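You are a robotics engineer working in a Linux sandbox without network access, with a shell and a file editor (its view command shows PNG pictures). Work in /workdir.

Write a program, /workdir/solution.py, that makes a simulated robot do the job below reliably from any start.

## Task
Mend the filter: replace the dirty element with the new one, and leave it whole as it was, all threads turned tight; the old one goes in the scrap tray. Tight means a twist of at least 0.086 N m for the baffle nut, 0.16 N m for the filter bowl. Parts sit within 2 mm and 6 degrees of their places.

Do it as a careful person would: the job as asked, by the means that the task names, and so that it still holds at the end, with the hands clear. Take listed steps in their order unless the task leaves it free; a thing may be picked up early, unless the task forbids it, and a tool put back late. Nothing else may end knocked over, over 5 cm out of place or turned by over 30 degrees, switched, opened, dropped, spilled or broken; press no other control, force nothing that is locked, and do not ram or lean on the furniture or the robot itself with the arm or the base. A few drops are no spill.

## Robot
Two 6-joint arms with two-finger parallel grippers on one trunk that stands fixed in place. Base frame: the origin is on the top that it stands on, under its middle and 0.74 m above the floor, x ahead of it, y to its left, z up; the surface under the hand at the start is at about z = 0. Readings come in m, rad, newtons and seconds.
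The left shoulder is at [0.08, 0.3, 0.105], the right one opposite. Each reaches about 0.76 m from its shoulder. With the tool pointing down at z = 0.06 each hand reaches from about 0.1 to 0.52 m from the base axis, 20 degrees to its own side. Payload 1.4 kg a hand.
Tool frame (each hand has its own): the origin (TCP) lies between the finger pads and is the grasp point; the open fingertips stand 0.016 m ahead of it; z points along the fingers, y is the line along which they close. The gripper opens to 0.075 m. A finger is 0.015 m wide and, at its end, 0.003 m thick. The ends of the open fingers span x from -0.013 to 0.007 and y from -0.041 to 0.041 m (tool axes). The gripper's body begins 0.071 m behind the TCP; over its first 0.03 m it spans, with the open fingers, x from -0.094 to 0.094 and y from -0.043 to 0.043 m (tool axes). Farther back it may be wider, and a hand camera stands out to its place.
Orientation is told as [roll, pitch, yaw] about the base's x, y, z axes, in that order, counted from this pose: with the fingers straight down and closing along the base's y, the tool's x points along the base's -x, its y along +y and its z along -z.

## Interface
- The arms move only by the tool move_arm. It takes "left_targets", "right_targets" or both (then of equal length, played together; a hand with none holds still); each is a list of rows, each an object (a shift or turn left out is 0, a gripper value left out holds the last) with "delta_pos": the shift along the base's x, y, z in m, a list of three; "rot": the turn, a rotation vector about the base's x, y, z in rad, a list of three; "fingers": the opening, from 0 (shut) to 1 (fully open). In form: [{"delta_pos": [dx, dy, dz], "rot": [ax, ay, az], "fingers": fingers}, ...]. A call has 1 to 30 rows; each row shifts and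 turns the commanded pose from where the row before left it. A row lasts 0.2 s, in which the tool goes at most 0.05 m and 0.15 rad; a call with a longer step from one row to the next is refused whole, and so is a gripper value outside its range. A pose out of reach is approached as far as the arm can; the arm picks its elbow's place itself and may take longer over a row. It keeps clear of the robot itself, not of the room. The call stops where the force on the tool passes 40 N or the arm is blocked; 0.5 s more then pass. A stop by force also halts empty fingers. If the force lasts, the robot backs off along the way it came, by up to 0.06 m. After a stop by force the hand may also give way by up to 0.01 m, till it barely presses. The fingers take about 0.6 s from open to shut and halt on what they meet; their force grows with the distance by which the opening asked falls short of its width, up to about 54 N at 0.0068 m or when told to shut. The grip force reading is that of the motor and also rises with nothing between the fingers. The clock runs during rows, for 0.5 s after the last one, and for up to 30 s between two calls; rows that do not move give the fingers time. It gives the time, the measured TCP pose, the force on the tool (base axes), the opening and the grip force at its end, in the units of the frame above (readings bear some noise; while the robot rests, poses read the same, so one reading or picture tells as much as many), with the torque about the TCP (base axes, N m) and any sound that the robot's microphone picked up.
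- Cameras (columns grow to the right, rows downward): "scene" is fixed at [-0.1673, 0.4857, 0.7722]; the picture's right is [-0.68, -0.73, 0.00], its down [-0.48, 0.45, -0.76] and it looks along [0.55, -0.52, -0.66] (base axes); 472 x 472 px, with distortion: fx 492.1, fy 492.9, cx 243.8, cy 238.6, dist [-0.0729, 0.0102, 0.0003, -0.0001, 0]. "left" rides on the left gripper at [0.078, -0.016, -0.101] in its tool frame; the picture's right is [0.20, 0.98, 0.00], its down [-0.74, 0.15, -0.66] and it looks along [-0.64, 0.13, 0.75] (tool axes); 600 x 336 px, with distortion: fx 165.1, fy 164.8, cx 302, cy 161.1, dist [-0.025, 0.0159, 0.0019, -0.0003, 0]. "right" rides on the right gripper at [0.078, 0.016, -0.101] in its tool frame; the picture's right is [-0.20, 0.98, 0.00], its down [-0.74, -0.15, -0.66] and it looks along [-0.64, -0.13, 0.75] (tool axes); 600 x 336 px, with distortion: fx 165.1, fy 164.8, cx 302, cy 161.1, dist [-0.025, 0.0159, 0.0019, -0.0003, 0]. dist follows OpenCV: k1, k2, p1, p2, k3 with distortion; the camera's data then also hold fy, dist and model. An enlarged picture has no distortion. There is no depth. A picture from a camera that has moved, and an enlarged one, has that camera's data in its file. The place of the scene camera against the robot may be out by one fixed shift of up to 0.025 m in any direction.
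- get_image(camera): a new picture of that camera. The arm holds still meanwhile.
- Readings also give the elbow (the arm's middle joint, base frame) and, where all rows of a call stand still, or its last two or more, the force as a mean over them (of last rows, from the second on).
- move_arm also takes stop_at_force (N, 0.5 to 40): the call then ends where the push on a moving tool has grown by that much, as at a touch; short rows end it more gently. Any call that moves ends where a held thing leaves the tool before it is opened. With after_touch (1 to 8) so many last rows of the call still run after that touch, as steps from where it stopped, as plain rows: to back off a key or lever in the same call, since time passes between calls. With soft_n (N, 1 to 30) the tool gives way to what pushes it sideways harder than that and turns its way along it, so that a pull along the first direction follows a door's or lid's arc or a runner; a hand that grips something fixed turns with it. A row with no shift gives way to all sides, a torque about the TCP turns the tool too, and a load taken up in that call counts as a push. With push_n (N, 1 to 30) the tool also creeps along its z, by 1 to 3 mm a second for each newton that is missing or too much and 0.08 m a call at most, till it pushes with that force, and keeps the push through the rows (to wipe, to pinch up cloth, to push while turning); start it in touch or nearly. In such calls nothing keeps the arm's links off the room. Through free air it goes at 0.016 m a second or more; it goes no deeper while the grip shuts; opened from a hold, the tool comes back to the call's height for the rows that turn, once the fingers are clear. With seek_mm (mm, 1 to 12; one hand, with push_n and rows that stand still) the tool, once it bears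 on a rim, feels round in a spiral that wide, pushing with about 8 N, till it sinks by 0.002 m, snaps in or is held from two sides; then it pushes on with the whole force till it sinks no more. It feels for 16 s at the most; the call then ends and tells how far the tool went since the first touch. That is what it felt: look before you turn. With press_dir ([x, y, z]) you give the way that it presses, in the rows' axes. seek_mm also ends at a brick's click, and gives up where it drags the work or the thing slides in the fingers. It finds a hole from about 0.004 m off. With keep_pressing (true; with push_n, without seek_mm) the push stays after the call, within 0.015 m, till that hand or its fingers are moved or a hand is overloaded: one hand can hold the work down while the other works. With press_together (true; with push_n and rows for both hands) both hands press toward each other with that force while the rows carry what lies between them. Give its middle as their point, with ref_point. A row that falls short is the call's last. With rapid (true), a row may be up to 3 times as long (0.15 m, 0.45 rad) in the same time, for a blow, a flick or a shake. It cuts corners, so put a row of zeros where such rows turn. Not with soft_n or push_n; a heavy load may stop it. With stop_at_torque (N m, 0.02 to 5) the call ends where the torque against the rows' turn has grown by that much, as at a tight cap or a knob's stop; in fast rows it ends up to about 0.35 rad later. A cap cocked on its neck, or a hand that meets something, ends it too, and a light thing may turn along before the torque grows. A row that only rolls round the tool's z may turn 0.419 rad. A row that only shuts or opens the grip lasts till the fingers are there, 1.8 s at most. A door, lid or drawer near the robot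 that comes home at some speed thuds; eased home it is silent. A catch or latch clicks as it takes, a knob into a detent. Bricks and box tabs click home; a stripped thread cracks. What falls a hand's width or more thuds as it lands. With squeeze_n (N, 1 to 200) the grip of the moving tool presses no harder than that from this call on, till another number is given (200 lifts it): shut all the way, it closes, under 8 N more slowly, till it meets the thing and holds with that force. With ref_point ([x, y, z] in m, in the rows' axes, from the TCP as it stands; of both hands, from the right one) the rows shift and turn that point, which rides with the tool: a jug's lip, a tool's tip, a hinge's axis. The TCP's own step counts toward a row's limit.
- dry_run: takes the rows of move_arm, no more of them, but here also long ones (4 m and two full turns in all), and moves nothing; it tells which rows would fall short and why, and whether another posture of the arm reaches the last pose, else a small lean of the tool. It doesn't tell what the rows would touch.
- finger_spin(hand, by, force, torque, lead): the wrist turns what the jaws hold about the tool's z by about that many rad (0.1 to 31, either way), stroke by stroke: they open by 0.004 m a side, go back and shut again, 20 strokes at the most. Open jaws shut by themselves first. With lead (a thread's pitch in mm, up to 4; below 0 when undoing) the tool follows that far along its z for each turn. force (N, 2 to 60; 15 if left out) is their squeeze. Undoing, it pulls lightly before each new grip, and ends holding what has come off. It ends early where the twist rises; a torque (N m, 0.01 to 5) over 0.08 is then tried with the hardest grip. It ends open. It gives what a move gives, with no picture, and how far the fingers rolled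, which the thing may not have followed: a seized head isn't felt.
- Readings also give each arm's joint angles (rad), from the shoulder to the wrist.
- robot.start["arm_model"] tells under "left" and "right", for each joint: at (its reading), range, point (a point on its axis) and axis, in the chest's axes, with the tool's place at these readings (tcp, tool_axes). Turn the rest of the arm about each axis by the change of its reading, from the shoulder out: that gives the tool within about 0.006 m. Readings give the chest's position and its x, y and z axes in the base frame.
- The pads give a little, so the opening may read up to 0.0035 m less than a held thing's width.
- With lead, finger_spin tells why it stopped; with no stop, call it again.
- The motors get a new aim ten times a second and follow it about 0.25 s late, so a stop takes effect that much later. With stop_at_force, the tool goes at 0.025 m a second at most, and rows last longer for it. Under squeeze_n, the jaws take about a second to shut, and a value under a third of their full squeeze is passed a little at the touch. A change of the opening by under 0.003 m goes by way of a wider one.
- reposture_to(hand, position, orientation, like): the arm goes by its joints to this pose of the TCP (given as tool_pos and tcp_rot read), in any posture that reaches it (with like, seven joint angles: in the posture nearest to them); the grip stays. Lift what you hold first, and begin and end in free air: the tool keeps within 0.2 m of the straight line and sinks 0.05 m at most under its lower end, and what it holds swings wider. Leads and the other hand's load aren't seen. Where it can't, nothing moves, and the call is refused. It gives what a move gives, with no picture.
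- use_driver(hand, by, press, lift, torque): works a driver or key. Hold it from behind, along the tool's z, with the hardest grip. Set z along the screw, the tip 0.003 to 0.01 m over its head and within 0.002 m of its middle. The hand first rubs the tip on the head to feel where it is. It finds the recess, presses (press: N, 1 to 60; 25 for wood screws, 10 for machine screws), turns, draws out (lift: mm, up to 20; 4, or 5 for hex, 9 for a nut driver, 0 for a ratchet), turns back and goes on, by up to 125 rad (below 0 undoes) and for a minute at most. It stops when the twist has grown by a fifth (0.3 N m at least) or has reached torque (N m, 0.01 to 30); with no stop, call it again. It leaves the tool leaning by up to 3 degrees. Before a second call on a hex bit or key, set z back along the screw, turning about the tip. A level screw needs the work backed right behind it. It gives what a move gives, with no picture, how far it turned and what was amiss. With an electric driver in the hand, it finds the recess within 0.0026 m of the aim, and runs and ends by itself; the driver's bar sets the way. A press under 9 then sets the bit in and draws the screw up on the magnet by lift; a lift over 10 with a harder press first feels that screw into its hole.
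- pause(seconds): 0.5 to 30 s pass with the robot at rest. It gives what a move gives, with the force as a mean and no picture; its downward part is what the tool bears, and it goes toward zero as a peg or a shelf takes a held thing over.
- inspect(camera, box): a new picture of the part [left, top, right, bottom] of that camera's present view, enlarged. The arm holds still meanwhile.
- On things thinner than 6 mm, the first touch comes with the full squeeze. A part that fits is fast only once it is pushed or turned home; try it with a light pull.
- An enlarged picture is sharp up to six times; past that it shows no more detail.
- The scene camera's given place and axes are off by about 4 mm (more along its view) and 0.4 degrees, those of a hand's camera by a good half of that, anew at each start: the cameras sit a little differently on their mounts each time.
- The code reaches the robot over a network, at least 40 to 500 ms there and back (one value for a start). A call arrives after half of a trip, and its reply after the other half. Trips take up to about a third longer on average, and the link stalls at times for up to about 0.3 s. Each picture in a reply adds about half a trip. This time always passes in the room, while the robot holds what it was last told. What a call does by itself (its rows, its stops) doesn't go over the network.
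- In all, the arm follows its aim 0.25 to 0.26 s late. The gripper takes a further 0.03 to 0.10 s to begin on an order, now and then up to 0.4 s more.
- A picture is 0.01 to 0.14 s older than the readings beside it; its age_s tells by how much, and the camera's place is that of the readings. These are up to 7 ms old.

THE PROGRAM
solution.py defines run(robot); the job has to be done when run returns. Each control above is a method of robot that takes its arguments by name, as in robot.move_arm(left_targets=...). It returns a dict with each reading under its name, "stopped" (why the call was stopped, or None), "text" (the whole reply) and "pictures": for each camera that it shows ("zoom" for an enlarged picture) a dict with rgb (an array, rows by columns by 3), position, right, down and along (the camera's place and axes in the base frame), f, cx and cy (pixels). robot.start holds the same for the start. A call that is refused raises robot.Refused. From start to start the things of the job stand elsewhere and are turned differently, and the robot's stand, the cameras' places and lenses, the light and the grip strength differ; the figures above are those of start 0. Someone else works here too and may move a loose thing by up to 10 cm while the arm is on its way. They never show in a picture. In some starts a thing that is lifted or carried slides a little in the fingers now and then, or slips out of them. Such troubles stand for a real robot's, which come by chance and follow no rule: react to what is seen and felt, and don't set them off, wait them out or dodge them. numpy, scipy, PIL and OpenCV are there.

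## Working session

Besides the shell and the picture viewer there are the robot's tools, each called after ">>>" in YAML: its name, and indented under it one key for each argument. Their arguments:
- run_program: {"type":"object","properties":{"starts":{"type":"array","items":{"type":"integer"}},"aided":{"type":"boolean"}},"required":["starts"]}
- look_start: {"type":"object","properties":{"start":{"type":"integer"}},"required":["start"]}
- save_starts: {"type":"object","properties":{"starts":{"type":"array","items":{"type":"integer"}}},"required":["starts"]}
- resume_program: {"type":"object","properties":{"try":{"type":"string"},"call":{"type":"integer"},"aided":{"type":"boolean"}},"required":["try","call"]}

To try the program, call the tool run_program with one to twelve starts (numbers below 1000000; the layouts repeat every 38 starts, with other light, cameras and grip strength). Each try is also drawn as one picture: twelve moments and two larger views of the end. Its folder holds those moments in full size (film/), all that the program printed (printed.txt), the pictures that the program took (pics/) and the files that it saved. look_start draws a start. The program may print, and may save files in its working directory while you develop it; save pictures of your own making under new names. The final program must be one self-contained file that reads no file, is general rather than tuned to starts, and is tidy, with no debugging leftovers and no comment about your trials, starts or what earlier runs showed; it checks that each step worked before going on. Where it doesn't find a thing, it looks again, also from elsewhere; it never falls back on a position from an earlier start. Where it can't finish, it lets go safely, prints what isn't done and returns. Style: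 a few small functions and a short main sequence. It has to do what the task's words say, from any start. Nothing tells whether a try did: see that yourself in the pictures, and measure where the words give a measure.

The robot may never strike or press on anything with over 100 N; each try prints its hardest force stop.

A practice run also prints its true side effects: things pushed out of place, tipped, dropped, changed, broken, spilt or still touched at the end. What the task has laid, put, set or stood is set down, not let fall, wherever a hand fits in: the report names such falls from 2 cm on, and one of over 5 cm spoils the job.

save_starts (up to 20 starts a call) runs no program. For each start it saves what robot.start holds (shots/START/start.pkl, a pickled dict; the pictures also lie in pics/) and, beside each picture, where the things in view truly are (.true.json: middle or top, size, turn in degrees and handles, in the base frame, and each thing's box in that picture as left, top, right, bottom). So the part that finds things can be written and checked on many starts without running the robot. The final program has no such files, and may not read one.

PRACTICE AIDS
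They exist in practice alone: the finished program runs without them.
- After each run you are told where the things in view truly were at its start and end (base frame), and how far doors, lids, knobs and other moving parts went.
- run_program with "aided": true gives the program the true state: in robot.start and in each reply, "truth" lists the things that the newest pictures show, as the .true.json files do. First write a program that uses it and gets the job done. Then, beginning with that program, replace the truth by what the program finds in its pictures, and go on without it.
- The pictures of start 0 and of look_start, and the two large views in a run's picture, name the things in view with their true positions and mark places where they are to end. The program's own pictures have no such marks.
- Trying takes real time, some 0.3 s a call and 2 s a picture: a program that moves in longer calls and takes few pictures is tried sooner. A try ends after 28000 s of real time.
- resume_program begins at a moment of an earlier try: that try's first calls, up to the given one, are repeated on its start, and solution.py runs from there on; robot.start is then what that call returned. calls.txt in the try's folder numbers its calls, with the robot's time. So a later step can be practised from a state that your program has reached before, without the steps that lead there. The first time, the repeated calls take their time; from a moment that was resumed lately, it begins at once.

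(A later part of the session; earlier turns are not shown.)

View /workdir/pics/sheet0.png

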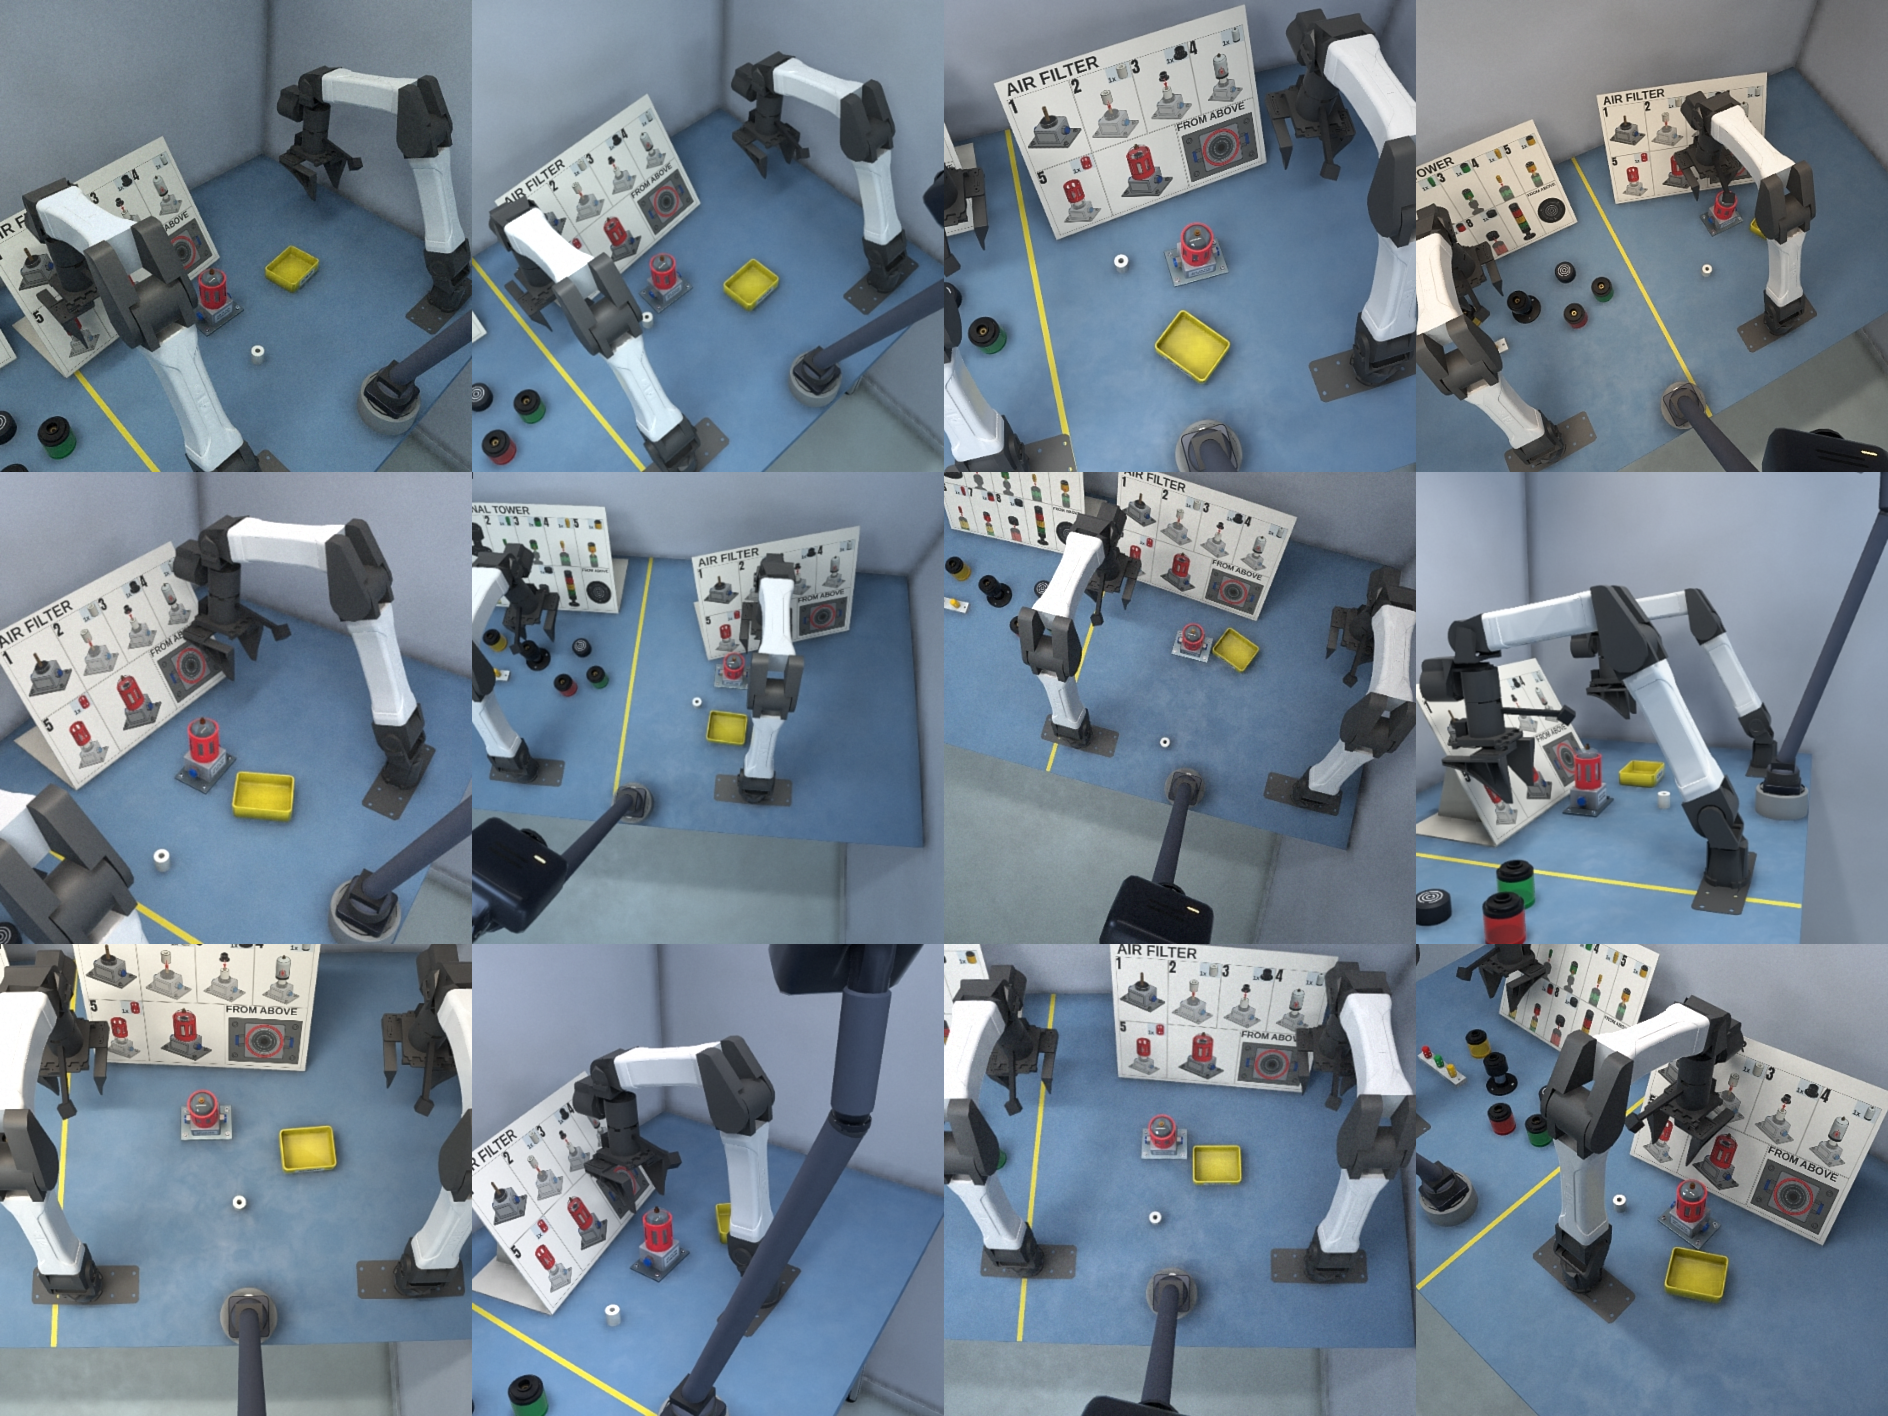

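```bash
cd /workdir; cat > solution.py <<'E'
def run(robot):
    for box in ([50,0,330,240],[50,70,150,170],[130,50,230,150],[190,20,310,140],[80,140,180,240],[160,120,260,220],[225,90,325,190],[215,210,295,290],[157,240,197,280],[205,300,295,390]):
        r=robot.inspect(camera="scene",box=box)
        print(r['text'])
        print({k:(v if k!='rgb' else v.shape) for k,v in r['pictures']['zoom'].items()})
E
```

```text
(no output)
```

>>> run_program:
  starts: [2]

```text
start 2: the program ran to its end; ended at 2 s after 10 calls; force stops 0; side effects: none; picture: runs/004_start2/film.png
truly, at the start (base frame, m): new element middle [0.346, 0.052, 0.014], turned 159.0 degrees; baffle nut middle [0.318, -0.075, 0.091], turned -90.0 degrees; filter bowl middle [0.318, -0.075, 0.086], turned -90.0 degrees; bowl guard middle [0.318, -0.075, 0.074], turned -90.0 degrees; scrap tray top [0.17, -0.024, 0.004], turned 38.0 degrees; buzzer middle [0.368, 0.36, 0.014], turned 90.0 degrees; green lens middle [0.278, 0.295, 0.029], turned 90.0 degrees; red lens middle [0.248, 0.38, 0.029], turned 90.0 degrees; signal tower leaflet middle [0.587, 0.485, 0.133], turned -90.0 degrees; air filter leaflet middle [0.548, -0.043, 0.133], turned -83.0 degrees; scrap tray middle [0.17, -0.024, 0.015], turned -142.0 degrees
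truly, at the end (base frame, m): new element middle [0.346, 0.052, 0.014], turned 159.0 degrees; baffle nut middle [0.318, -0.075, 0.091], turned -90.0 degrees; filter bowl middle [0.318, -0.075, 0.086], turned -90.0 degrees; bowl guard middle [0.318, -0.075, 0.074], turned -90.0 degrees; scrap tray top [0.17, -0.024, 0.004], turned 38.0 degrees; buzzer middle [0.368, 0.36, 0.014], turned 90.0 degrees; green lens middle [0.278, 0.295, 0.029], turned 90.0 degrees; red lens middle [0.248, 0.38, 0.029], turned 90.0 degrees; signal tower leaflet middle [0.587, 0.485, 0.133], turned -90.0 degrees; air filter leaflet middle [0.548, -0.043, 0.133], turned -83.0 degrees; scrap tray middle [0.17, -0.024, 0.015], turned -142.0 degrees
'cy': 787.6, 'age_s': 0.094, 'rgb': (472, 472, 3)}
4.64 times; it has an f, cx and cy of its own
{'position': array([-0.0841,  0.0531,  0.9675]), 'right': array([-0.278 , -0.9606,  0.    ]), 'down': array([-0.8694,  0.2516, -0.4252]), 'along': array([ 0.4084, -0.1182, -0.9051]), 'f': 2759.8, 'cx': 534.9, 'cy': 883.3, 'age_s': 0.044, 'rgb': (472, 472, 3)}
3.87 times; it has an f, cx and cy of its own
{'position': array([-0.0841,  0.0531,  0.9675]), 'right': array([-0.278 , -0.9606,  0.    ]), 'down': array([-0.8694,  0.2516, -0.4252]), 'along': array([ 0.4084, -0.1182, -0.9051]), 'f': 2299.6, 'cx': 211.5, 'cy': 853.7, 'age_s': 0.081, 'rgb': (472, 472, 3)}
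4.66 times; it has an f, cx and cy of its own
{'position': array([-0.0841,  0.0531,  0.9675]), 'right': array([-0.278 , -0.9606,  0.    ]), 'down': array([-0.8694,  0.2516, -0.4252]), 'along': array([ 0.4084, -0.1182, -0.9051]), 'f': 2771.4, 'cx': 769.5, 'cy': 464.0, 'age_s': 0.098, 'rgb': (472, 472, 3)}
4.70 times; it has an f, cx and cy of its own
{'position': array([-0.0841,  0.0531,  0.9675]), 'right': array([-0.278 , -0.9606,  0.    ]), 'down': array([-0.8694,  0.2516, -0.4252]), 'along': array([ 0.4084, -0.1182, -0.9051]), 'f': 2792.5, 'cx': 395.4, 'cy': 559.0, 'age_s': 0.049, 'rgb': (472, 472, 3)}
4.69 times; it has an f, cx and cy of its own
{'position': array([-0.0841,  0.0531,  0.9675]), 'right': array([-0.278 , -0.9606,  0.    ]), 'down': array([-0.8694,  0.2516, -0.4252]), 'along': array([ 0.4084, -0.1182, -0.9051]), 'f': 2785.4, 'cx': 88.7, 'cy': 699.5, 'age_s': 0.065, 'rgb': (472, 472, 3)}
5.89 times; it has an f, cx and cy of its own
{'position': array([-0.0841,  0.0531,  0.9675]), 'right': array([-0.278 , -0.9606,  0.    ]), 'down': array([-0.8694,  0.2516, -0.4252]), 'along': array([ 0.4084, -0.1182, -0.9051]), 'f': 3501.7, 'cx': 169.7, 'cy': 168.7, 'age_s': 0.072, 'rgb': (472, 472, 3)}
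11.75 times; it has an f, cx and cy of its own
{'position': array([-0.0841,  0.0531,  0.9675]), 'right': array([-0.278 , -0.9606,  0.    ]), 'down': array([-0.8694,  0.2516, -0.4252]), 'along': array([ 0.4084, -0.1182, -0.9051]), 'f': 6981.2, 'cx': 1021.6, 'cy': -15.0, 'age_s': 0.079, 'rgb': (472, 472, 3)}
5.21 times; it has an f, cx and cy of its own
{'position': array([-0.0841,  0.0531,  0.9675]), 'right': array([-0.278 , -0.9606,  0.    ]), 'down': array([-0.8694,  0.2516, -0.4252]), 'along': array([ 0.4084, -0.1182, -0.9051]), 'f': 3098.4, 'cx': 203.4, 'cy': -320.1, 'age_s': 0.04, 'rgb': (472, 472, 3)}
```

```bash
cd /workdir; ls -R runs/004_start2; cat > sheet.py <<'E'
import sys
from PIL import Image, ImageDraw
def sheet(files,out,cols=3,scale=1.0):
    ims=[Image.open(f).convert('RGB') for f in files]
    ims=[i.resize((int(i.width*scale),int(i.height*scale)),Image.LANCZOS) for i in ims]
    w=max(i.width for i in ims);h=max(i.height for i in ims)
    rows=(len(ims)+cols-1)//cols
    W=Image.new('RGB',(w*cols,h*rows))
    for j,i in enumerate(ims):
        W.paste(i,(w*(j%cols),h*(j//cols)))
        ImageDraw.Draw(W).text((w*(j%cols)+3,h*(j//cols)+3),files[j].split('/')[-1],fill=(255,255,0))
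    W.save(out)
if __name__=='__main__':
    sheet(sys.argv[4:],sys.argv[1],int(sys.argv[2]),float(sys.argv[3]))
E
python3 sheet.py pics/s.png 4 1 runs/004_start2/pics/*zoom*.png
```

```text
runs/004_start2:
calls.txt
film
film.png
pics
printed.txt
solution.py

runs/004_start2/film:
00_0s.png
01_0s.png
02_0s.png
03_0s.png
04_0s.png
05_0s.png
06_2s.png
07_2s.png
08_2s.png
09_2s.png
10_2s.png
11_2s.png

runs/004_start2/pics:
000_left.json
000_left.png
000_right.json
000_right.png
000_scene.json
000_scene.png
001_zoom.json
001_zoom.png
002_zoom.json
002_zoom.png
003_zoom.json
003_zoom.png
004_zoom.json
004_zoom.png
005_zoom.json
005_zoom.png
006_zoom.json
006_zoom.png
007_zoom.json
007_zoom.png
008_zoom.json
008_zoom.png
009_zoom.json
009_zoom.png
010_zoom.json
010_zoom.png
```

View /workdir/pics/s.png

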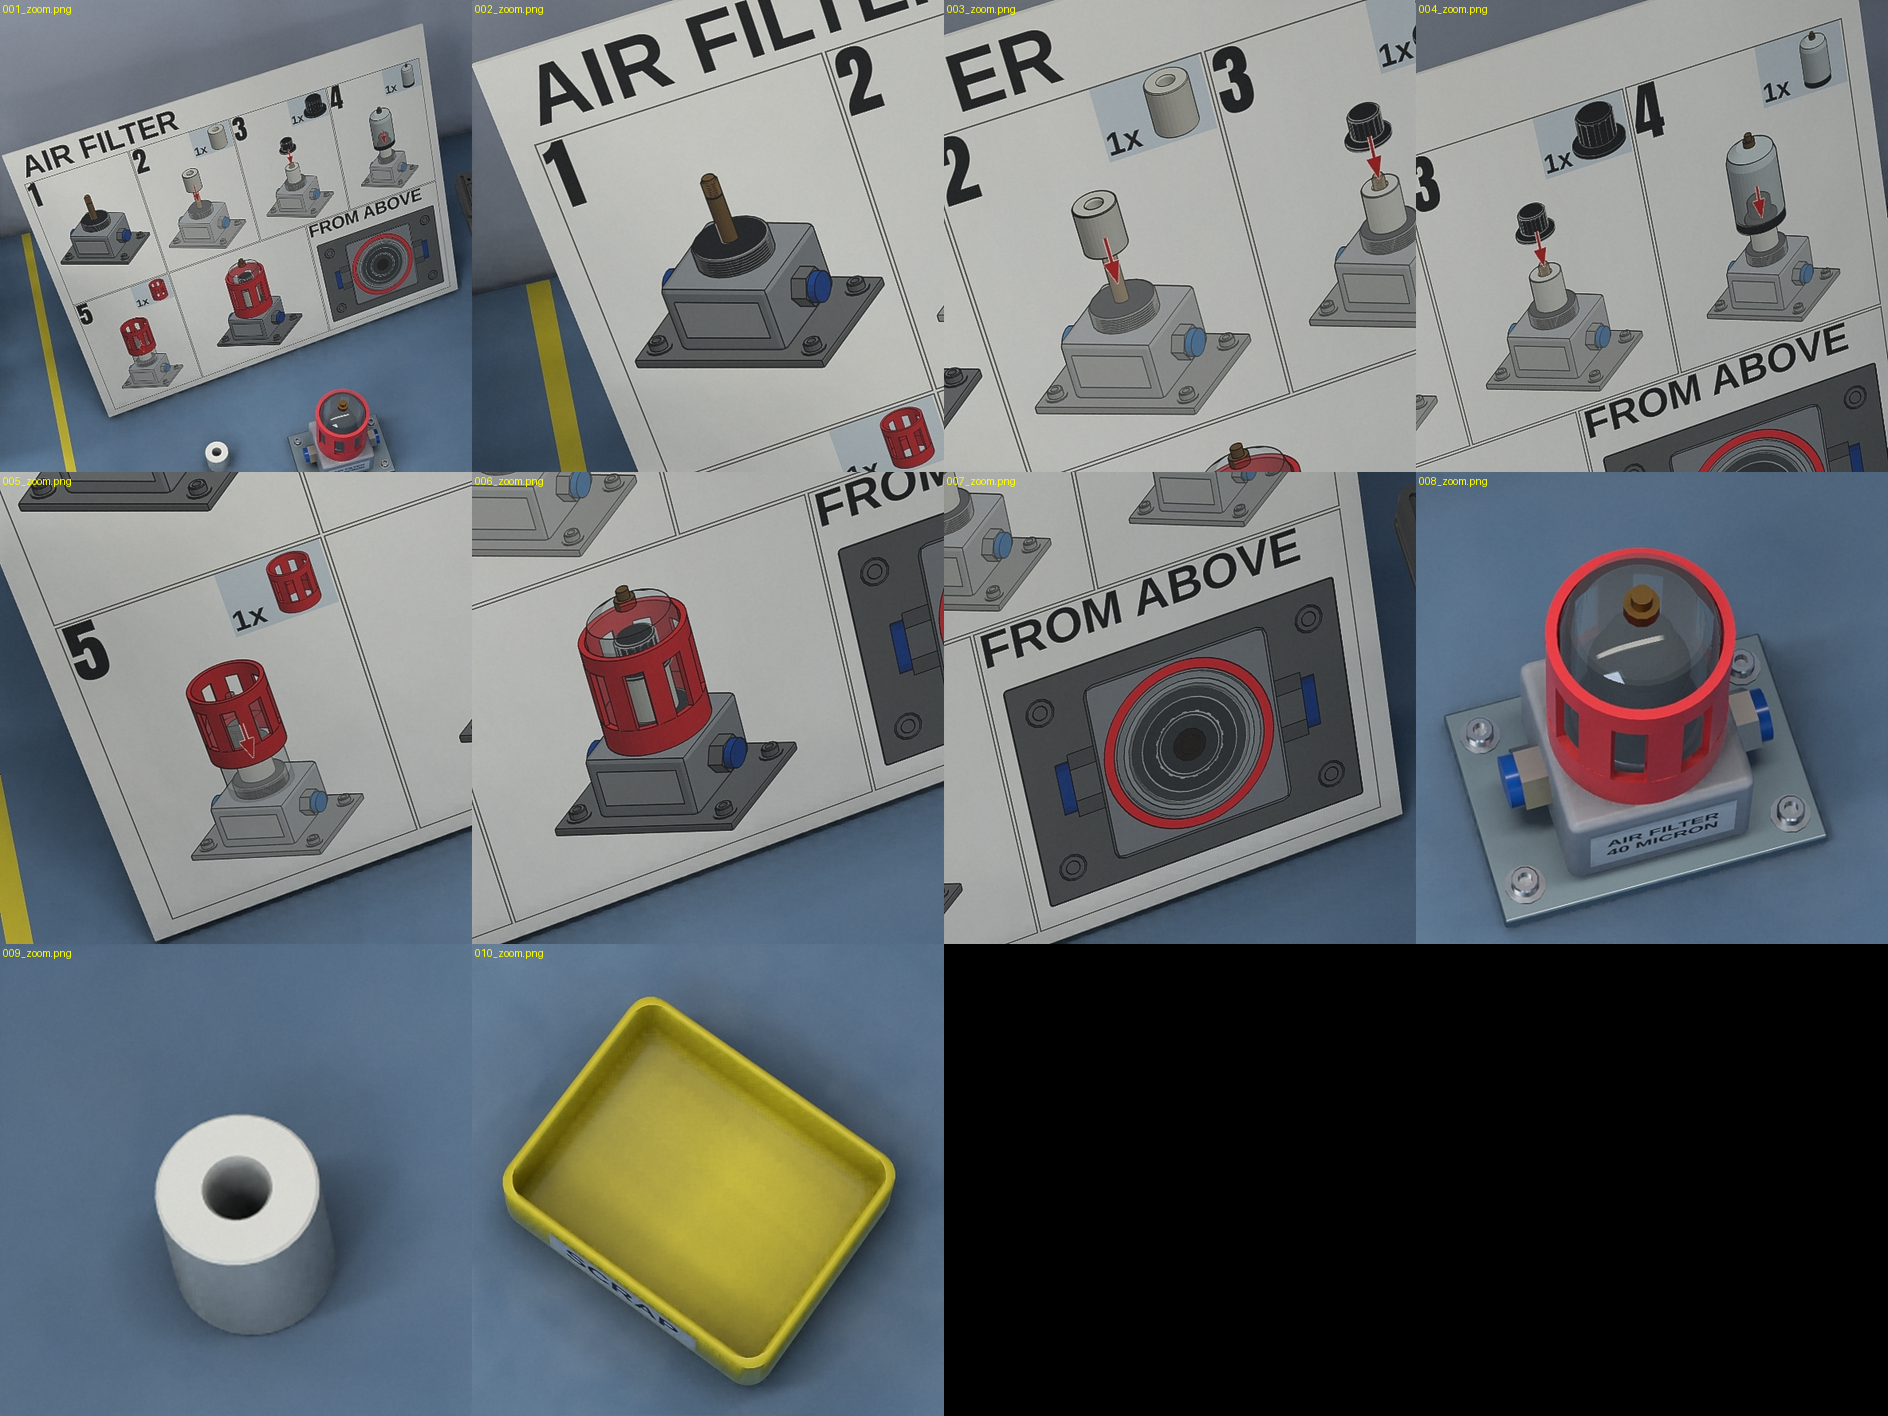

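```bash
cd /workdir; cat > kin.py <<'E'
import numpy as np, pickle
from scipy.spatial.transform import Rotation as Rot
R0=np.diag([-1.,1,-1])
def rv(v): return Rot.from_rotvec(v).as_matrix()
class Arm:
    def __init__(s,start,side):
        m=start['arm_model'][side]
        idx=[0,1,3,4,5,6]
        s.at=np.array(m['at'])[idx]; s.rng=np.array(m['range'])[idx]
        c=np.array(start['chest position'])
        s.pt=np.array(m['point'])[idx]+c; s.ax=np.array(m['axis'])[idx]; s.ax/=np.linalg.norm(s.ax,axis=1)[:,None]
        s.tcp=np.array(m['tcp'])+c; s.R=Rot.from_matrix(np.array(m['tool_axes']).T).as_matrix()
    def fk(s,q):
        R=np.eye(3);t=np.zeros(3);P=[];A=[]
        for i in range(6):
            P.append(R@s.pt[i]+t);A.append(R@s.ax[i])
            Ri=rv(s.ax[i]*(q[i]-s.at[i]))
            t=t+R@(s.pt[i]-Ri@s.pt[i]);R=R@Ri
        p=R@s.tcp+t;P=np.array(P);A=np.array(A)
        J=np.vstack([np.cross(A,p-P).T,A.T])
        return p,R@s.R,J,P
    def ik(s,p,R,q=None):
        q=s.at.copy() if q is None else q.copy()
        for _ in range(60):
            p1,R1,J,_p=s.fk(q)
            e=np.r_[p-p1,Rot.from_matrix(R@R1.T).as_rotvec()]
            if np.abs(e).max()<1e-5: return q
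            d=np.linalg.solve(J.T@J+1e-4*np.eye(6),J.T@e)
            q=q+d*min(1,0.4/np.abs(d).max())
        return None
    def margin(s,q):
        return -9 if q is None else np.minimum(q-s.rng[:,0],s.rng[:,1]-q).min()
def ori(yaw,tilt):
    return rv([0,0,yaw])@rv([0,-tilt,0])@R0
if __name__=='__main__':
    st=pickle.load(open('shots/0/start.pkl','rb'))
    a=Arm(st,'right')
    print(a.fk(a.at)[:2])
    for r in [0.16,0.21,0.26,0.31,0.35,0.38,0.42,0.485]:
        out=[]
        for yaw,tilt in [(0,0),(45,0),(90,0),(110,0),(0,10),(0,20),(0,30),(0,45),(0,60)]:
            zs=[z for z in np.arange(0.01,0.4,0.005) if a.margin(a.ik(np.array([0.06+r,-0.3,z]),ori(np.radians(yaw),np.radians(tilt))))>0]
            out.append('%d/%d:%.3f-%.3f'%(yaw,tilt,min(zs),max(zs)) if zs else '%d/%d: none'%(yaw,tilt))
        print(r,' '.join(out))
E
time python3 kin.py; python3 - <<'E'
import pickle,numpy as np
for i in range(0,38,3):
    s=pickle.load(open(f'/workdir/shots/{i}/start.pkl','rb'))
    print(i,s['left_tool_pos'],s['right_tool_pos'],s['chest position'],s['arm_model']['right']['point'][0],[ (round(p['f'],1),p['cx'],p['cy'],p['rgb'].shape[:2]) for p in s['pictures'].values()])
E
```

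```text
(array([ 0.3972, -0.2952,  0.119 ]), array([[-0.99950255,  0.00169134, -0.03149259],
       [ 0.00140935,  0.99995874,  0.00897421],
       [ 0.03150647,  0.00892537, -0.9994637 ]]))
0.16 0/0:0.010-0.170 45/0:0.010-0.165 90/0:0.010-0.155 110/0:0.010-0.150 0/10:0.010-0.200 0/20:0.010-0.230 0/30:0.010-0.270 0/45:0.010-0.340 0/60:0.085-0.395
0.21 0/0:0.010-0.175 45/0:0.010-0.175 90/0:0.010-0.170 110/0:0.010-0.170 0/10:0.010-0.210 0/20:0.010-0.250 0/30:0.010-0.290 0/45:0.010-0.360 0/60:0.035-0.395
0.26 0/0:0.010-0.175 45/0:0.010-0.175 90/0:0.010-0.175 110/0:0.010-0.175 0/10:0.010-0.215 0/20:0.010-0.260 0/30:0.010-0.305 0/45:0.010-0.375 0/60:0.015-0.395
0.31 0/0:0.010-0.165 45/0:0.010-0.165 90/0:0.010-0.175 110/0:0.010-0.175 0/10:0.010-0.210 0/20:0.010-0.255 0/30:0.010-0.305 0/45:0.010-0.375 0/60:0.010-0.395
0.35 0/0:0.010-0.145 45/0:0.010-0.150 90/0:0.010-0.165 110/0:0.010-0.170 0/10:0.010-0.195 0/20:0.010-0.250 0/30:0.010-0.295 0/45:0.010-0.370 0/60:0.010-0.395
0.38 0/0:0.010-0.125 45/0:0.010-0.135 90/0:0.010-0.150 110/0:0.010-0.160 0/10:0.010-0.185 0/20:0.010-0.235 0/30:0.010-0.290 0/45:0.010-0.365 0/60:0.010-0.395
0.42 0/0:0.010-0.090 45/0:0.010-0.100 90/0:0.010-0.125 110/0:0.010-0.135 0/10:0.010-0.155 0/20:0.010-0.215 0/30:0.010-0.270 0/45:0.010-0.345 0/60:0.010-0.395
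0.485 0/0: none 45/0: none 90/0:0.010-0.060 110/0:0.010-0.080 0/10:0.010-0.075 0/20:0.010-0.155 0/30:0.010-0.220 0/45:0.010-0.300 0/60:0.010-0.380
0 [0.3974, 0.2951, 0.1128] [0.3973, -0.2952, 0.1191] [-0.0, -0.0, 0.1049] [0.06, -0.3, -0.0409] [(492.1, 243.8, 238.6, (472, 472)), (165.1, 302.0, 161.1, (336, 600)), (165.1, 302.0, 161.1, (336, 600))]
3 [0.3983, 0.2946, 0.1172] [0.3979, -0.2958, 0.1263] [0.0001, 0.0, 0.105] [0.06, -0.3, -0.0409] [(425.3, 243.8, 238.6, (472, 472)), (165.1, 302.0, 161.1, (336, 600)), (165.1, 302.0, 161.1, (336, 600))]
6 [0.3937, 0.2952, 0.1129] [0.3969, -0.2957, 0.1196] [0.0001, -0.0001, 0.1048] [0.06, -0.3, -0.0409] [(417.5, 243.8, 238.6, (472, 472)), (165.1, 302.0, 161.1, (336, 600)), (165.1, 302.0, 161.1, (336, 600))]
9 [0.396, 0.2961, 0.1194] [0.3056, -0.2961, 0.1249] [-0.0, 0.0001, 0.1048] [0.06, -0.3, -0.0409] [(594.3, 243.8, 238.6, (472, 472)), (165.1, 302.0, 161.1, (336, 600)), (165.1, 302.0, 161.1, (336, 600))]
12 [0.3978, 0.2949, 0.1096] [0.305, -0.2959, 0.1246] [-0.0, -0.0001, 0.1051] [0.06, -0.3, -0.0409] [(594.3, 243.8, 238.6, (472, 472)), (165.1, 302.0, 161.1, (336, 600)), (165.1, 302.0, 161.1, (336, 600))]
15 [0.3957, 0.2953, 0.1186] [0.3047, -0.2965, 0.125] [-0.0001, -0.0001, 0.1051] [0.06, -0.3, -0.0409] [(424.4, 243.8, 238.6, (472, 472)), (165.1, 302.0, 161.1, (336, 600)), (165.1, 302.0, 161.1, (336, 600))]
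18 [0.3956, 0.295, 0.113] [0.396, -0.2949, 0.1195] [0.0, 0.0, 0.105] [0.06, -0.3, -0.0409] [(553.1, 243.8, 238.6, (472, 472)), (165.1, 302.0, 161.1, (336, 600)), (165.1, 302.0, 161.1, (336, 600))]
21 [0.3987, 0.2953, 0.1189] [0.3046, -0.2951, 0.1249] [0.0002, -0.0001, 0.1051] [0.06, -0.3, -0.0409] [(481.8, 243.8, 238.6, (472, 472)), (165.1, 302.0, 161.1, (336, 600)), (165.1, 302.0, 161.1, (336, 600))]
24 [0.3967, 0.2955, 0.1245] [0.3965, -0.2955, 0.1193] [-0.0002, -0.0001, 0.1049] [0.06, -0.3, -0.0409] [(594.3, 243.8, 238.6, (472, 472)), (165.1, 302.0, 161.1, (336, 600)), (165.1, 302.0, 161.1, (336, 600))]
27 [0.3969, 0.2962, 0.1126] [0.3972, -0.2953, 0.119] [0.0002, -0.0, 0.105] [0.06, -0.3, -0.0409] [(514.9, 243.8, 238.6, (472, 472)), (165.1, 302.0, 161.1, (336, 600)), (165.1, 302.0, 161.1, (336, 600))]
30 [0.3932, 0.2952, 0.1155] [0.3962, -0.2953, 0.12] [-0.0001, -0.0002, 0.1053] [0.06, -0.3, -0.0409] [(536.4, 243.8, 238.6, (472, 472)), (165.1, 302.0, 161.1, (336, 600)), (165.1, 302.0, 161.1, (336, 600))]
33 [0.397, 0.2951, 0.1096] [0.1875, -0.6283, 0.118] [-0.0, -0.0, 0.1051] [0.06, -0.3, -0.0409] [(425.4, 243.8, 238.6, (472, 472)), (165.1, 302.0, 161.1, (336, 600)), (165.1, 302.0, 161.1, (336, 600))]
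36 [0.3961, 0.2949, 0.113] [0.387, -0.2208, 0.1198] [-0.0001, -0.0001, 0.105] [0.06, -0.3, -0.0409] [(476.3, 243.8, 238.6, (472, 472)), (165.1, 302.0, 161.1, (336, 600)), (165.1, 302.0, 161.1, (336, 600))]
real	0m22.084s
user	0m21.690s
sys	0m0.150s
```

View /workdir/runs/004_start2/film.png

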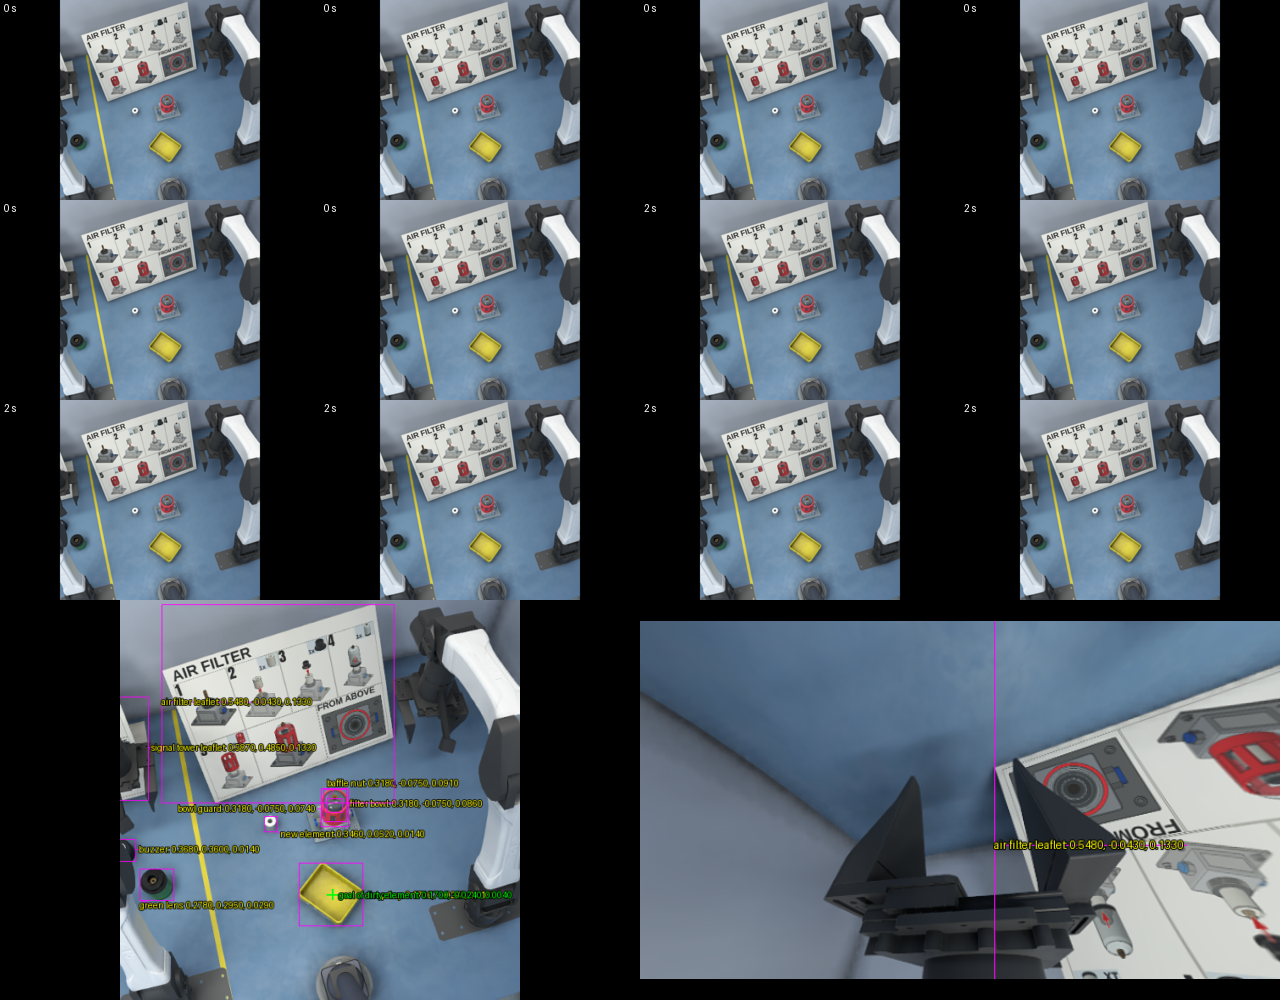

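```bash
cd /workdir; cat > solution.py <<'E'
import numpy as np, pickle, os, sys
from scipy.spatial.transform import Rotation as Rot
R0=np.diag([-1.,1,-1])
def rv(v): return Rot.from_rotvec(v).as_matrix()
def ori(yaw,tilt): return rv([0,0,yaw])@rv([0,-tilt,0])@R0
def pose(r,s): return np.array(r[s+'_tool_pos']),Rot.from_euler('xyz',r[s+'_tcp_rot']).as_matrix()@R0
def run(robot):
    print(os.getcwd(),os.listdir('.'),os.path.exists('/workdir/kin.py'))
    print([a for a in dir(robot) if not a.startswith('_')])
    s='right'
    log=[robot.start]
    cmd=list(pose(robot.start,s))
    def go(p,R,f=None):
        d=p-cmd[0];w=Rot.from_matrix(R@cmd[1].T).as_rotvec()
        n=int(max(np.linalg.norm(d)/0.03,np.linalg.norm(w)/0.1))+1
        row={'delta_pos':list(d/n),'rot':list(w/n)}
        if f is not None: row['fingers']=f
        r=robot.move_arm(**{s+'_targets':[row]*n})
        cmd[0]=p;cmd[1]=R
        p1,R1=pose(r,s)
        print(r['t'],'err',np.round((p1-p)*1000,1),np.round(np.degrees(Rot.from_matrix(R1@R.T).as_rotvec()),1),r[s+'_wrist_force'],r['stopped'],list(r['pictures']))
        log.append(r)
        return r
    F=np.array([0.318,-0.075,0])
    az=np.arctan2(F[1]+0.3,F[0]-0.06)
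    u=np.array([np.cos(az),np.sin(az),0])
    r=go(np.array([0.36,-0.29,0.2]),ori(0,0.4))
    print(r['text'])
    for dz,dr,yaw,tilt in [(0.2,0,0,0.4),(0.15,0,0,0.1),(0.145,0,0,0),(0.15,0,0.8,0),(0.15,0,1.6,0),(0.15,0,0.8,0),(0.145,0,0,0),(0.15,0,-0.8,0),(0.15,0,-1.6,0),(0.145,0,0,0),(0.095,0,0,0),(0.145,0,0,0),(0.15,-0.07,0,0),(0.15,-0.07,0,0.5),(0.09,0,0,0.5),(0.2,-0.05,0,0.5)]:
        go(F+[0,0,dz]+u*dr,ori(az+yaw,tilt))
        r=robot.get_image(camera=s);log.append(r)
    print(r['text'])
    r=robot.inspect(camera=s,box=[200,0,400,160]);log.append(r)
    print(r['text'],r['pictures']['zoom']['rgb'].shape,list(r))
    pickle.dump(log,open('log.pkl','wb'))
E
```

```text
(no output)
```

>>> run_program:
  starts: [2]
  aided: true

```text
start 2: the program ran to its end; ended at 35 s after 34 calls; force stops 0; side effects: none; picture: runs/005_start2/film.png
truly, at the start (base frame, m): new element middle [0.346, 0.052, 0.014], turned 159.0 degrees; baffle nut middle [0.318, -0.075, 0.091], turned -90.0 degrees; filter bowl middle [0.318, -0.075, 0.086], turned -90.0 degrees; bowl guard middle [0.318, -0.075, 0.074], turned -90.0 degrees; scrap tray top [0.17, -0.024, 0.004], turned 38.0 degrees; buzzer middle [0.368, 0.36, 0.014], turned 90.0 degrees; green lens middle [0.278, 0.295, 0.029], turned 90.0 degrees; red lens middle [0.248, 0.38, 0.029], turned 90.0 degrees; signal tower leaflet middle [0.587, 0.485, 0.133], turned -90.0 degrees; air filter leaflet middle [0.548, -0.043, 0.133], turned -83.0 degrees; scrap tray middle [0.17, -0.024, 0.015], turned -142.0 degrees
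truly, at the end (base frame, m): new element middle [0.346, 0.052, 0.014], turned 159.0 degrees; baffle nut middle [0.318, -0.075, 0.091], turned -90.0 degrees; filter bowl middle [0.318, -0.075, 0.086], turned -90.0 degrees; bowl guard middle [0.318, -0.075, 0.074], turned -90.0 degrees; dirty element middle [0.318, -0.075, 0.068], turned -90.0 degrees; scrap tray top [0.17, -0.024, 0.004], turned 38.0 degrees; buzzer middle [0.368, 0.36, 0.014], turned 90.0 degrees; green lens middle [0.278, 0.295, 0.029], turned 90.0 degrees; red lens middle [0.248, 0.38, 0.029], turned 90.0 degrees; scrap tray middle [0.17, -0.024, 0.015], turned -142.0 degrees; signal tower leaflet middle [0.587, 0.485, 0.133], turned -90.0 degrees; air filter leaflet middle [0.548, -0.043, 0.133], turned -83.0 degrees
/workdir/runs/005_start2 ['.link', 'solution.py', 'printed.txt', 'pics'] True
['Refused', 'start']
1.6 err [ 2.3 -1.5 -0.6] [0.2 0.5 0.4] [0.7, 0.2, 0.1] None []
t: 1.6
left_tool_pos: [0.3965, 0.2955, 0.1258]
left_tcp_rot: [-0.003, 0.019, 0.002]
left_wrist_force: [0.1, -0.7, -0.2]
left_moment: [-0.01, -0.04, 0.01]
left_finger_gap: 0.075
left_finger_force: 0.1
left_joint angles: [0.01, 0.445, 0.0, 1.278, 1.436, 1.567, 0.012]
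left_elbow: [0.1941, 0.2988, 0.3431]
right_tool_pos: [0.3623, -0.2915, 0.1994]
right_tcp_rot: [0.004, -0.392, 0.005]
right_wrist_force: [0.7, 0.2, 0.1]
right_moment: [-0.02, -0.01, 0.01]
right_finger_gap: 0.075
right_finger_force: 0.0
right_joint angles: [0.028, -0.044, 0.0, 1.576, 1.216, 1.576, 0.023]
right_elbow: [0.0679, -0.3002, 0.3689]
right joints allow a turn about the tool's z of: [2.094, -2.094]
chest position: [0.0001, 0.0002, 0.1049]
chest axes: [[1.0, 0.0, 0.0], [0.0, 1.0, 0.0], [0.0, 0.0, 1.0]]
3.8 err [-3.2 -4.1 -0.9] [-0.4  0.3 -0.6] [-1.3, -2.5, -2.4] None []
5.2 err [-0.8 -0.8  1.2] [ 0.1 -0.3 -0.3] [-4.7, -5.7, -4.3] None []
6.3 err [ 0.5 -0.8  0.4] [ 0.2 -0.4 -0. ] [-1.2, -0.4, -1.2] None []
8.7 err [ 2.9  0.  -3. ] [-0.1  0.2 -0.8] [4.5, 3.6, 3.3] None []
11.2 err [ 2.6  0.3 -1.2] [-0.3  0.4 -0.6] [2.2, 3.6, 2.7] None []
13.9 err [-1.4  0.1  0.5] [ 0.2 -0.3  0.8] [-4.8, -6.5, -4.4] None []
16.2 err [-2.3 -1.   2.3] [ 0.2 -0.   0.9] [-3.1, -1.7, -0.5] None []
18.6 err [-0.1  1.4 -2.5] [-0.2  0.2  0.8] [3.2, 3.1, 2.9] None []
21.1 err [-0.1  1.1 -2.1] [-0.3  0.2  0.8] [-1.2, -0.3, -2.6] None []
25.3 err [-1.1 -2.9  0.8] [ 0.1 -0.1 -0.8] [-1.6, -2.5, -0.7] None []
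26.4 err [ 1.7 -0.3  3.2] [ 0.4 -0.4 -0.8] [2.5, 3.3, 2.2] None []
27.6 err [ 1.5 -1.2  1. ] [ 0.4 -0.5 -0.7] [-5.0, -4.1, -2.5] None []
29.0 err [ 2.8  0.9 -0.2] [-0.1  0.1 -0.5] [3.5, 2.2, 2.7] None []
30.9 err [1.6 0.4 1.6] [ 0.2  0.5 -0.2] [3.0, 1.4, 3.3] None []
32.5 err [ 1.  -2.7  5.7] [-0.1 -0.6 -0.5] [0.4, 1.3, 2.3] None []
34.2 err [ 2.4 -1.8 -6. ] [-0.3  0.2 -0.3] [-2.6, -1.6, -4.3] None []
taken
2.04 times; it has an f, cx and cy of its own (332, 600, 3) ['stopped', 'text', '2.04 times; it has an f, cx and cy of its own', 'truth', 'pictures']
```

```bash
cd /workdir; d=$(ls -d runs/* | tail -1); ls $d $d/pics | tr '\n' ' '; cat $d/printed.txt; head -5 $d/calls.txt | cut -c1-300
```

```text
runs/005_start2: calls.txt film film.png log.pkl pics printed.txt solution.py  runs/005_start2/pics: 000_left.json 000_left.png 000_right.json 000_right.png 000_scene.json 000_scene.png 003_right.json 003_right.png 006_right.json 006_right.png 008_right.json 008_right.png 010_right.json 010_right.png 013_right.json 013_right.png 015_right.json 015_right.png 017_right.json 017_right.png 020_right.json 020_right.png 022_right.json 022_right.png 025_right.json 025_right.png 027_right.json 027_right.png 029_right.json 029_right.png 031_right.json 031_right.png 034_right.json 034_right.png 036_right.json 036_right.png 038_right.json 038_right.png 039_zoom.json 039_zoom.png /workdir/runs/005_start2 ['.link', 'solution.py', 'printed.txt', 'pics'] True
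['Refused', 'start']
1.6 err [ 2.3 -1.5 -0.6] [0.2 0.5 0.4] [0.7, 0.2, 0.1] None []
t: 1.6
left_tool_pos: [0.3965, 0.2955, 0.1258]
left_tcp_rot: [-0.003, 0.019, 0.002]
left_wrist_force: [0.1, -0.7, -0.2]
left_moment: [-0.01, -0.04, 0.01]
left_finger_gap: 0.075
left_finger_force: 0.1
left_joint angles: [0.01, 0.445, 0.0, 1.278, 1.436, 1.567, 0.012]
left_elbow: [0.1941, 0.2988, 0.3431]
right_tool_pos: [0.3623, -0.2915, 0.1994]
right_tcp_rot: [0.004, -0.392, 0.005]
right_wrist_force: [0.7, 0.2, 0.1]
right_moment: [-0.02, -0.01, 0.01]
right_finger_gap: 0.075
right_finger_force: 0.0
right_joint angles: [0.028, -0.044, 0.0, 1.576, 1.216, 1.576, 0.023]
right_elbow: [0.0679, -0.3002, 0.3689]
right joints allow a turn about the tool's z of: [2.094, -2.094]
chest position: [0.0001, 0.0002, 0.1049]
chest axes: [[1.0, 0.0, 0.0], [0.0, 1.0, 0.0], [0.0, 0.0, 1.0]]
3.8 err [-3.2 -4.1 -0.9] [-0.4  0.3 -0.6] [-1.3, -2.5, -2.4] None []
5.2 err [-0.8 -0.8  1.2] [ 0.1 -0.3 -0.3] [-4.7, -5.7, -4.3] None []
6.3 err [ 0.5 -0.8  0.4] [ 0.2 -0.4 -0. ] [-1.2, -0.4, -1.2] None []
8.7 err [ 2.9  0.  -3. ] [-0.1  0.2 -0.8] [4.5, 3.6, 3.3] None []
11.2 err [ 2.6  0.3 -1.2] [-0.3  0.4 -0.6] [2.2, 3.6, 2.7] None []
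13.9 err [-1.4  0.1  0.5] [ 0.2 -0.3  0.8] [-4.8, -6.5, -4.4] None []
16.2 err [-2.3 -1.   2.3] [ 0.2 -0.   0.9] [-3.1, -1.7, -0.5] None []
18.6 err [-0.1  1.4 -2.5] [-0.2  0.2  0.8] [3.2, 3.1, 2.9] None []
21.1 err [-0.1  1.1 -2.1] [-0.3  0.2  0.8] [-1.2, -0.3, -2.6] None []
25.3 err [-1.1 -2.9  0.8] [ 0.1 -0.1 -0.8] [-1.6, -2.5, -0.7] None []
26.4 err [ 1.7 -0.3  3.2] [ 0.4 -0.4 -0.8] [2.5, 3.3, 2.2] None []
27.6 err [ 1.5 -1.2  1. ] [ 0.4 -0.5 -0.7] [-5.0, -4.1, -2.5] None []
29.0 err [ 2.8  0.9 -0.2] [-0.1  0.1 -0.5] [3.5, 2.2, 2.7] None []
30.9 err [1.6 0.4 1.6] [ 0.2  0.5 -0.2] [3.0, 1.4, 3.3] None []
32.5 err [ 1.  -2.7  5.7] [-0.1 -0.6 -0.5] [0.4, 1.3, 2.3] None []
34.2 err [ 2.4 -1.8 -6. ] [-0.3  0.2 -0.3] [-2.6, -1.6, -4.3] None []
taken
2.04 times; it has an f, cx and cy of its own (332, 600, 3) ['stopped', 'text', '2.04 times; it has an f, cx and cy of its own', 'truth', 'pictures']
1 1.6 s move_arm
2 3.8 s move_arm
3 3.9 s get_image
4 5.2 s move_arm
5 5.3 s get_image
```

```bash
cd /workdir; python3 sheet.py pics/s.png 3 1 $(ls runs/005_start2/pics/*right.png | tail -16 | sed -n '1,5p;8,9p;11p;13,16p')
```

```text
(no output)
```

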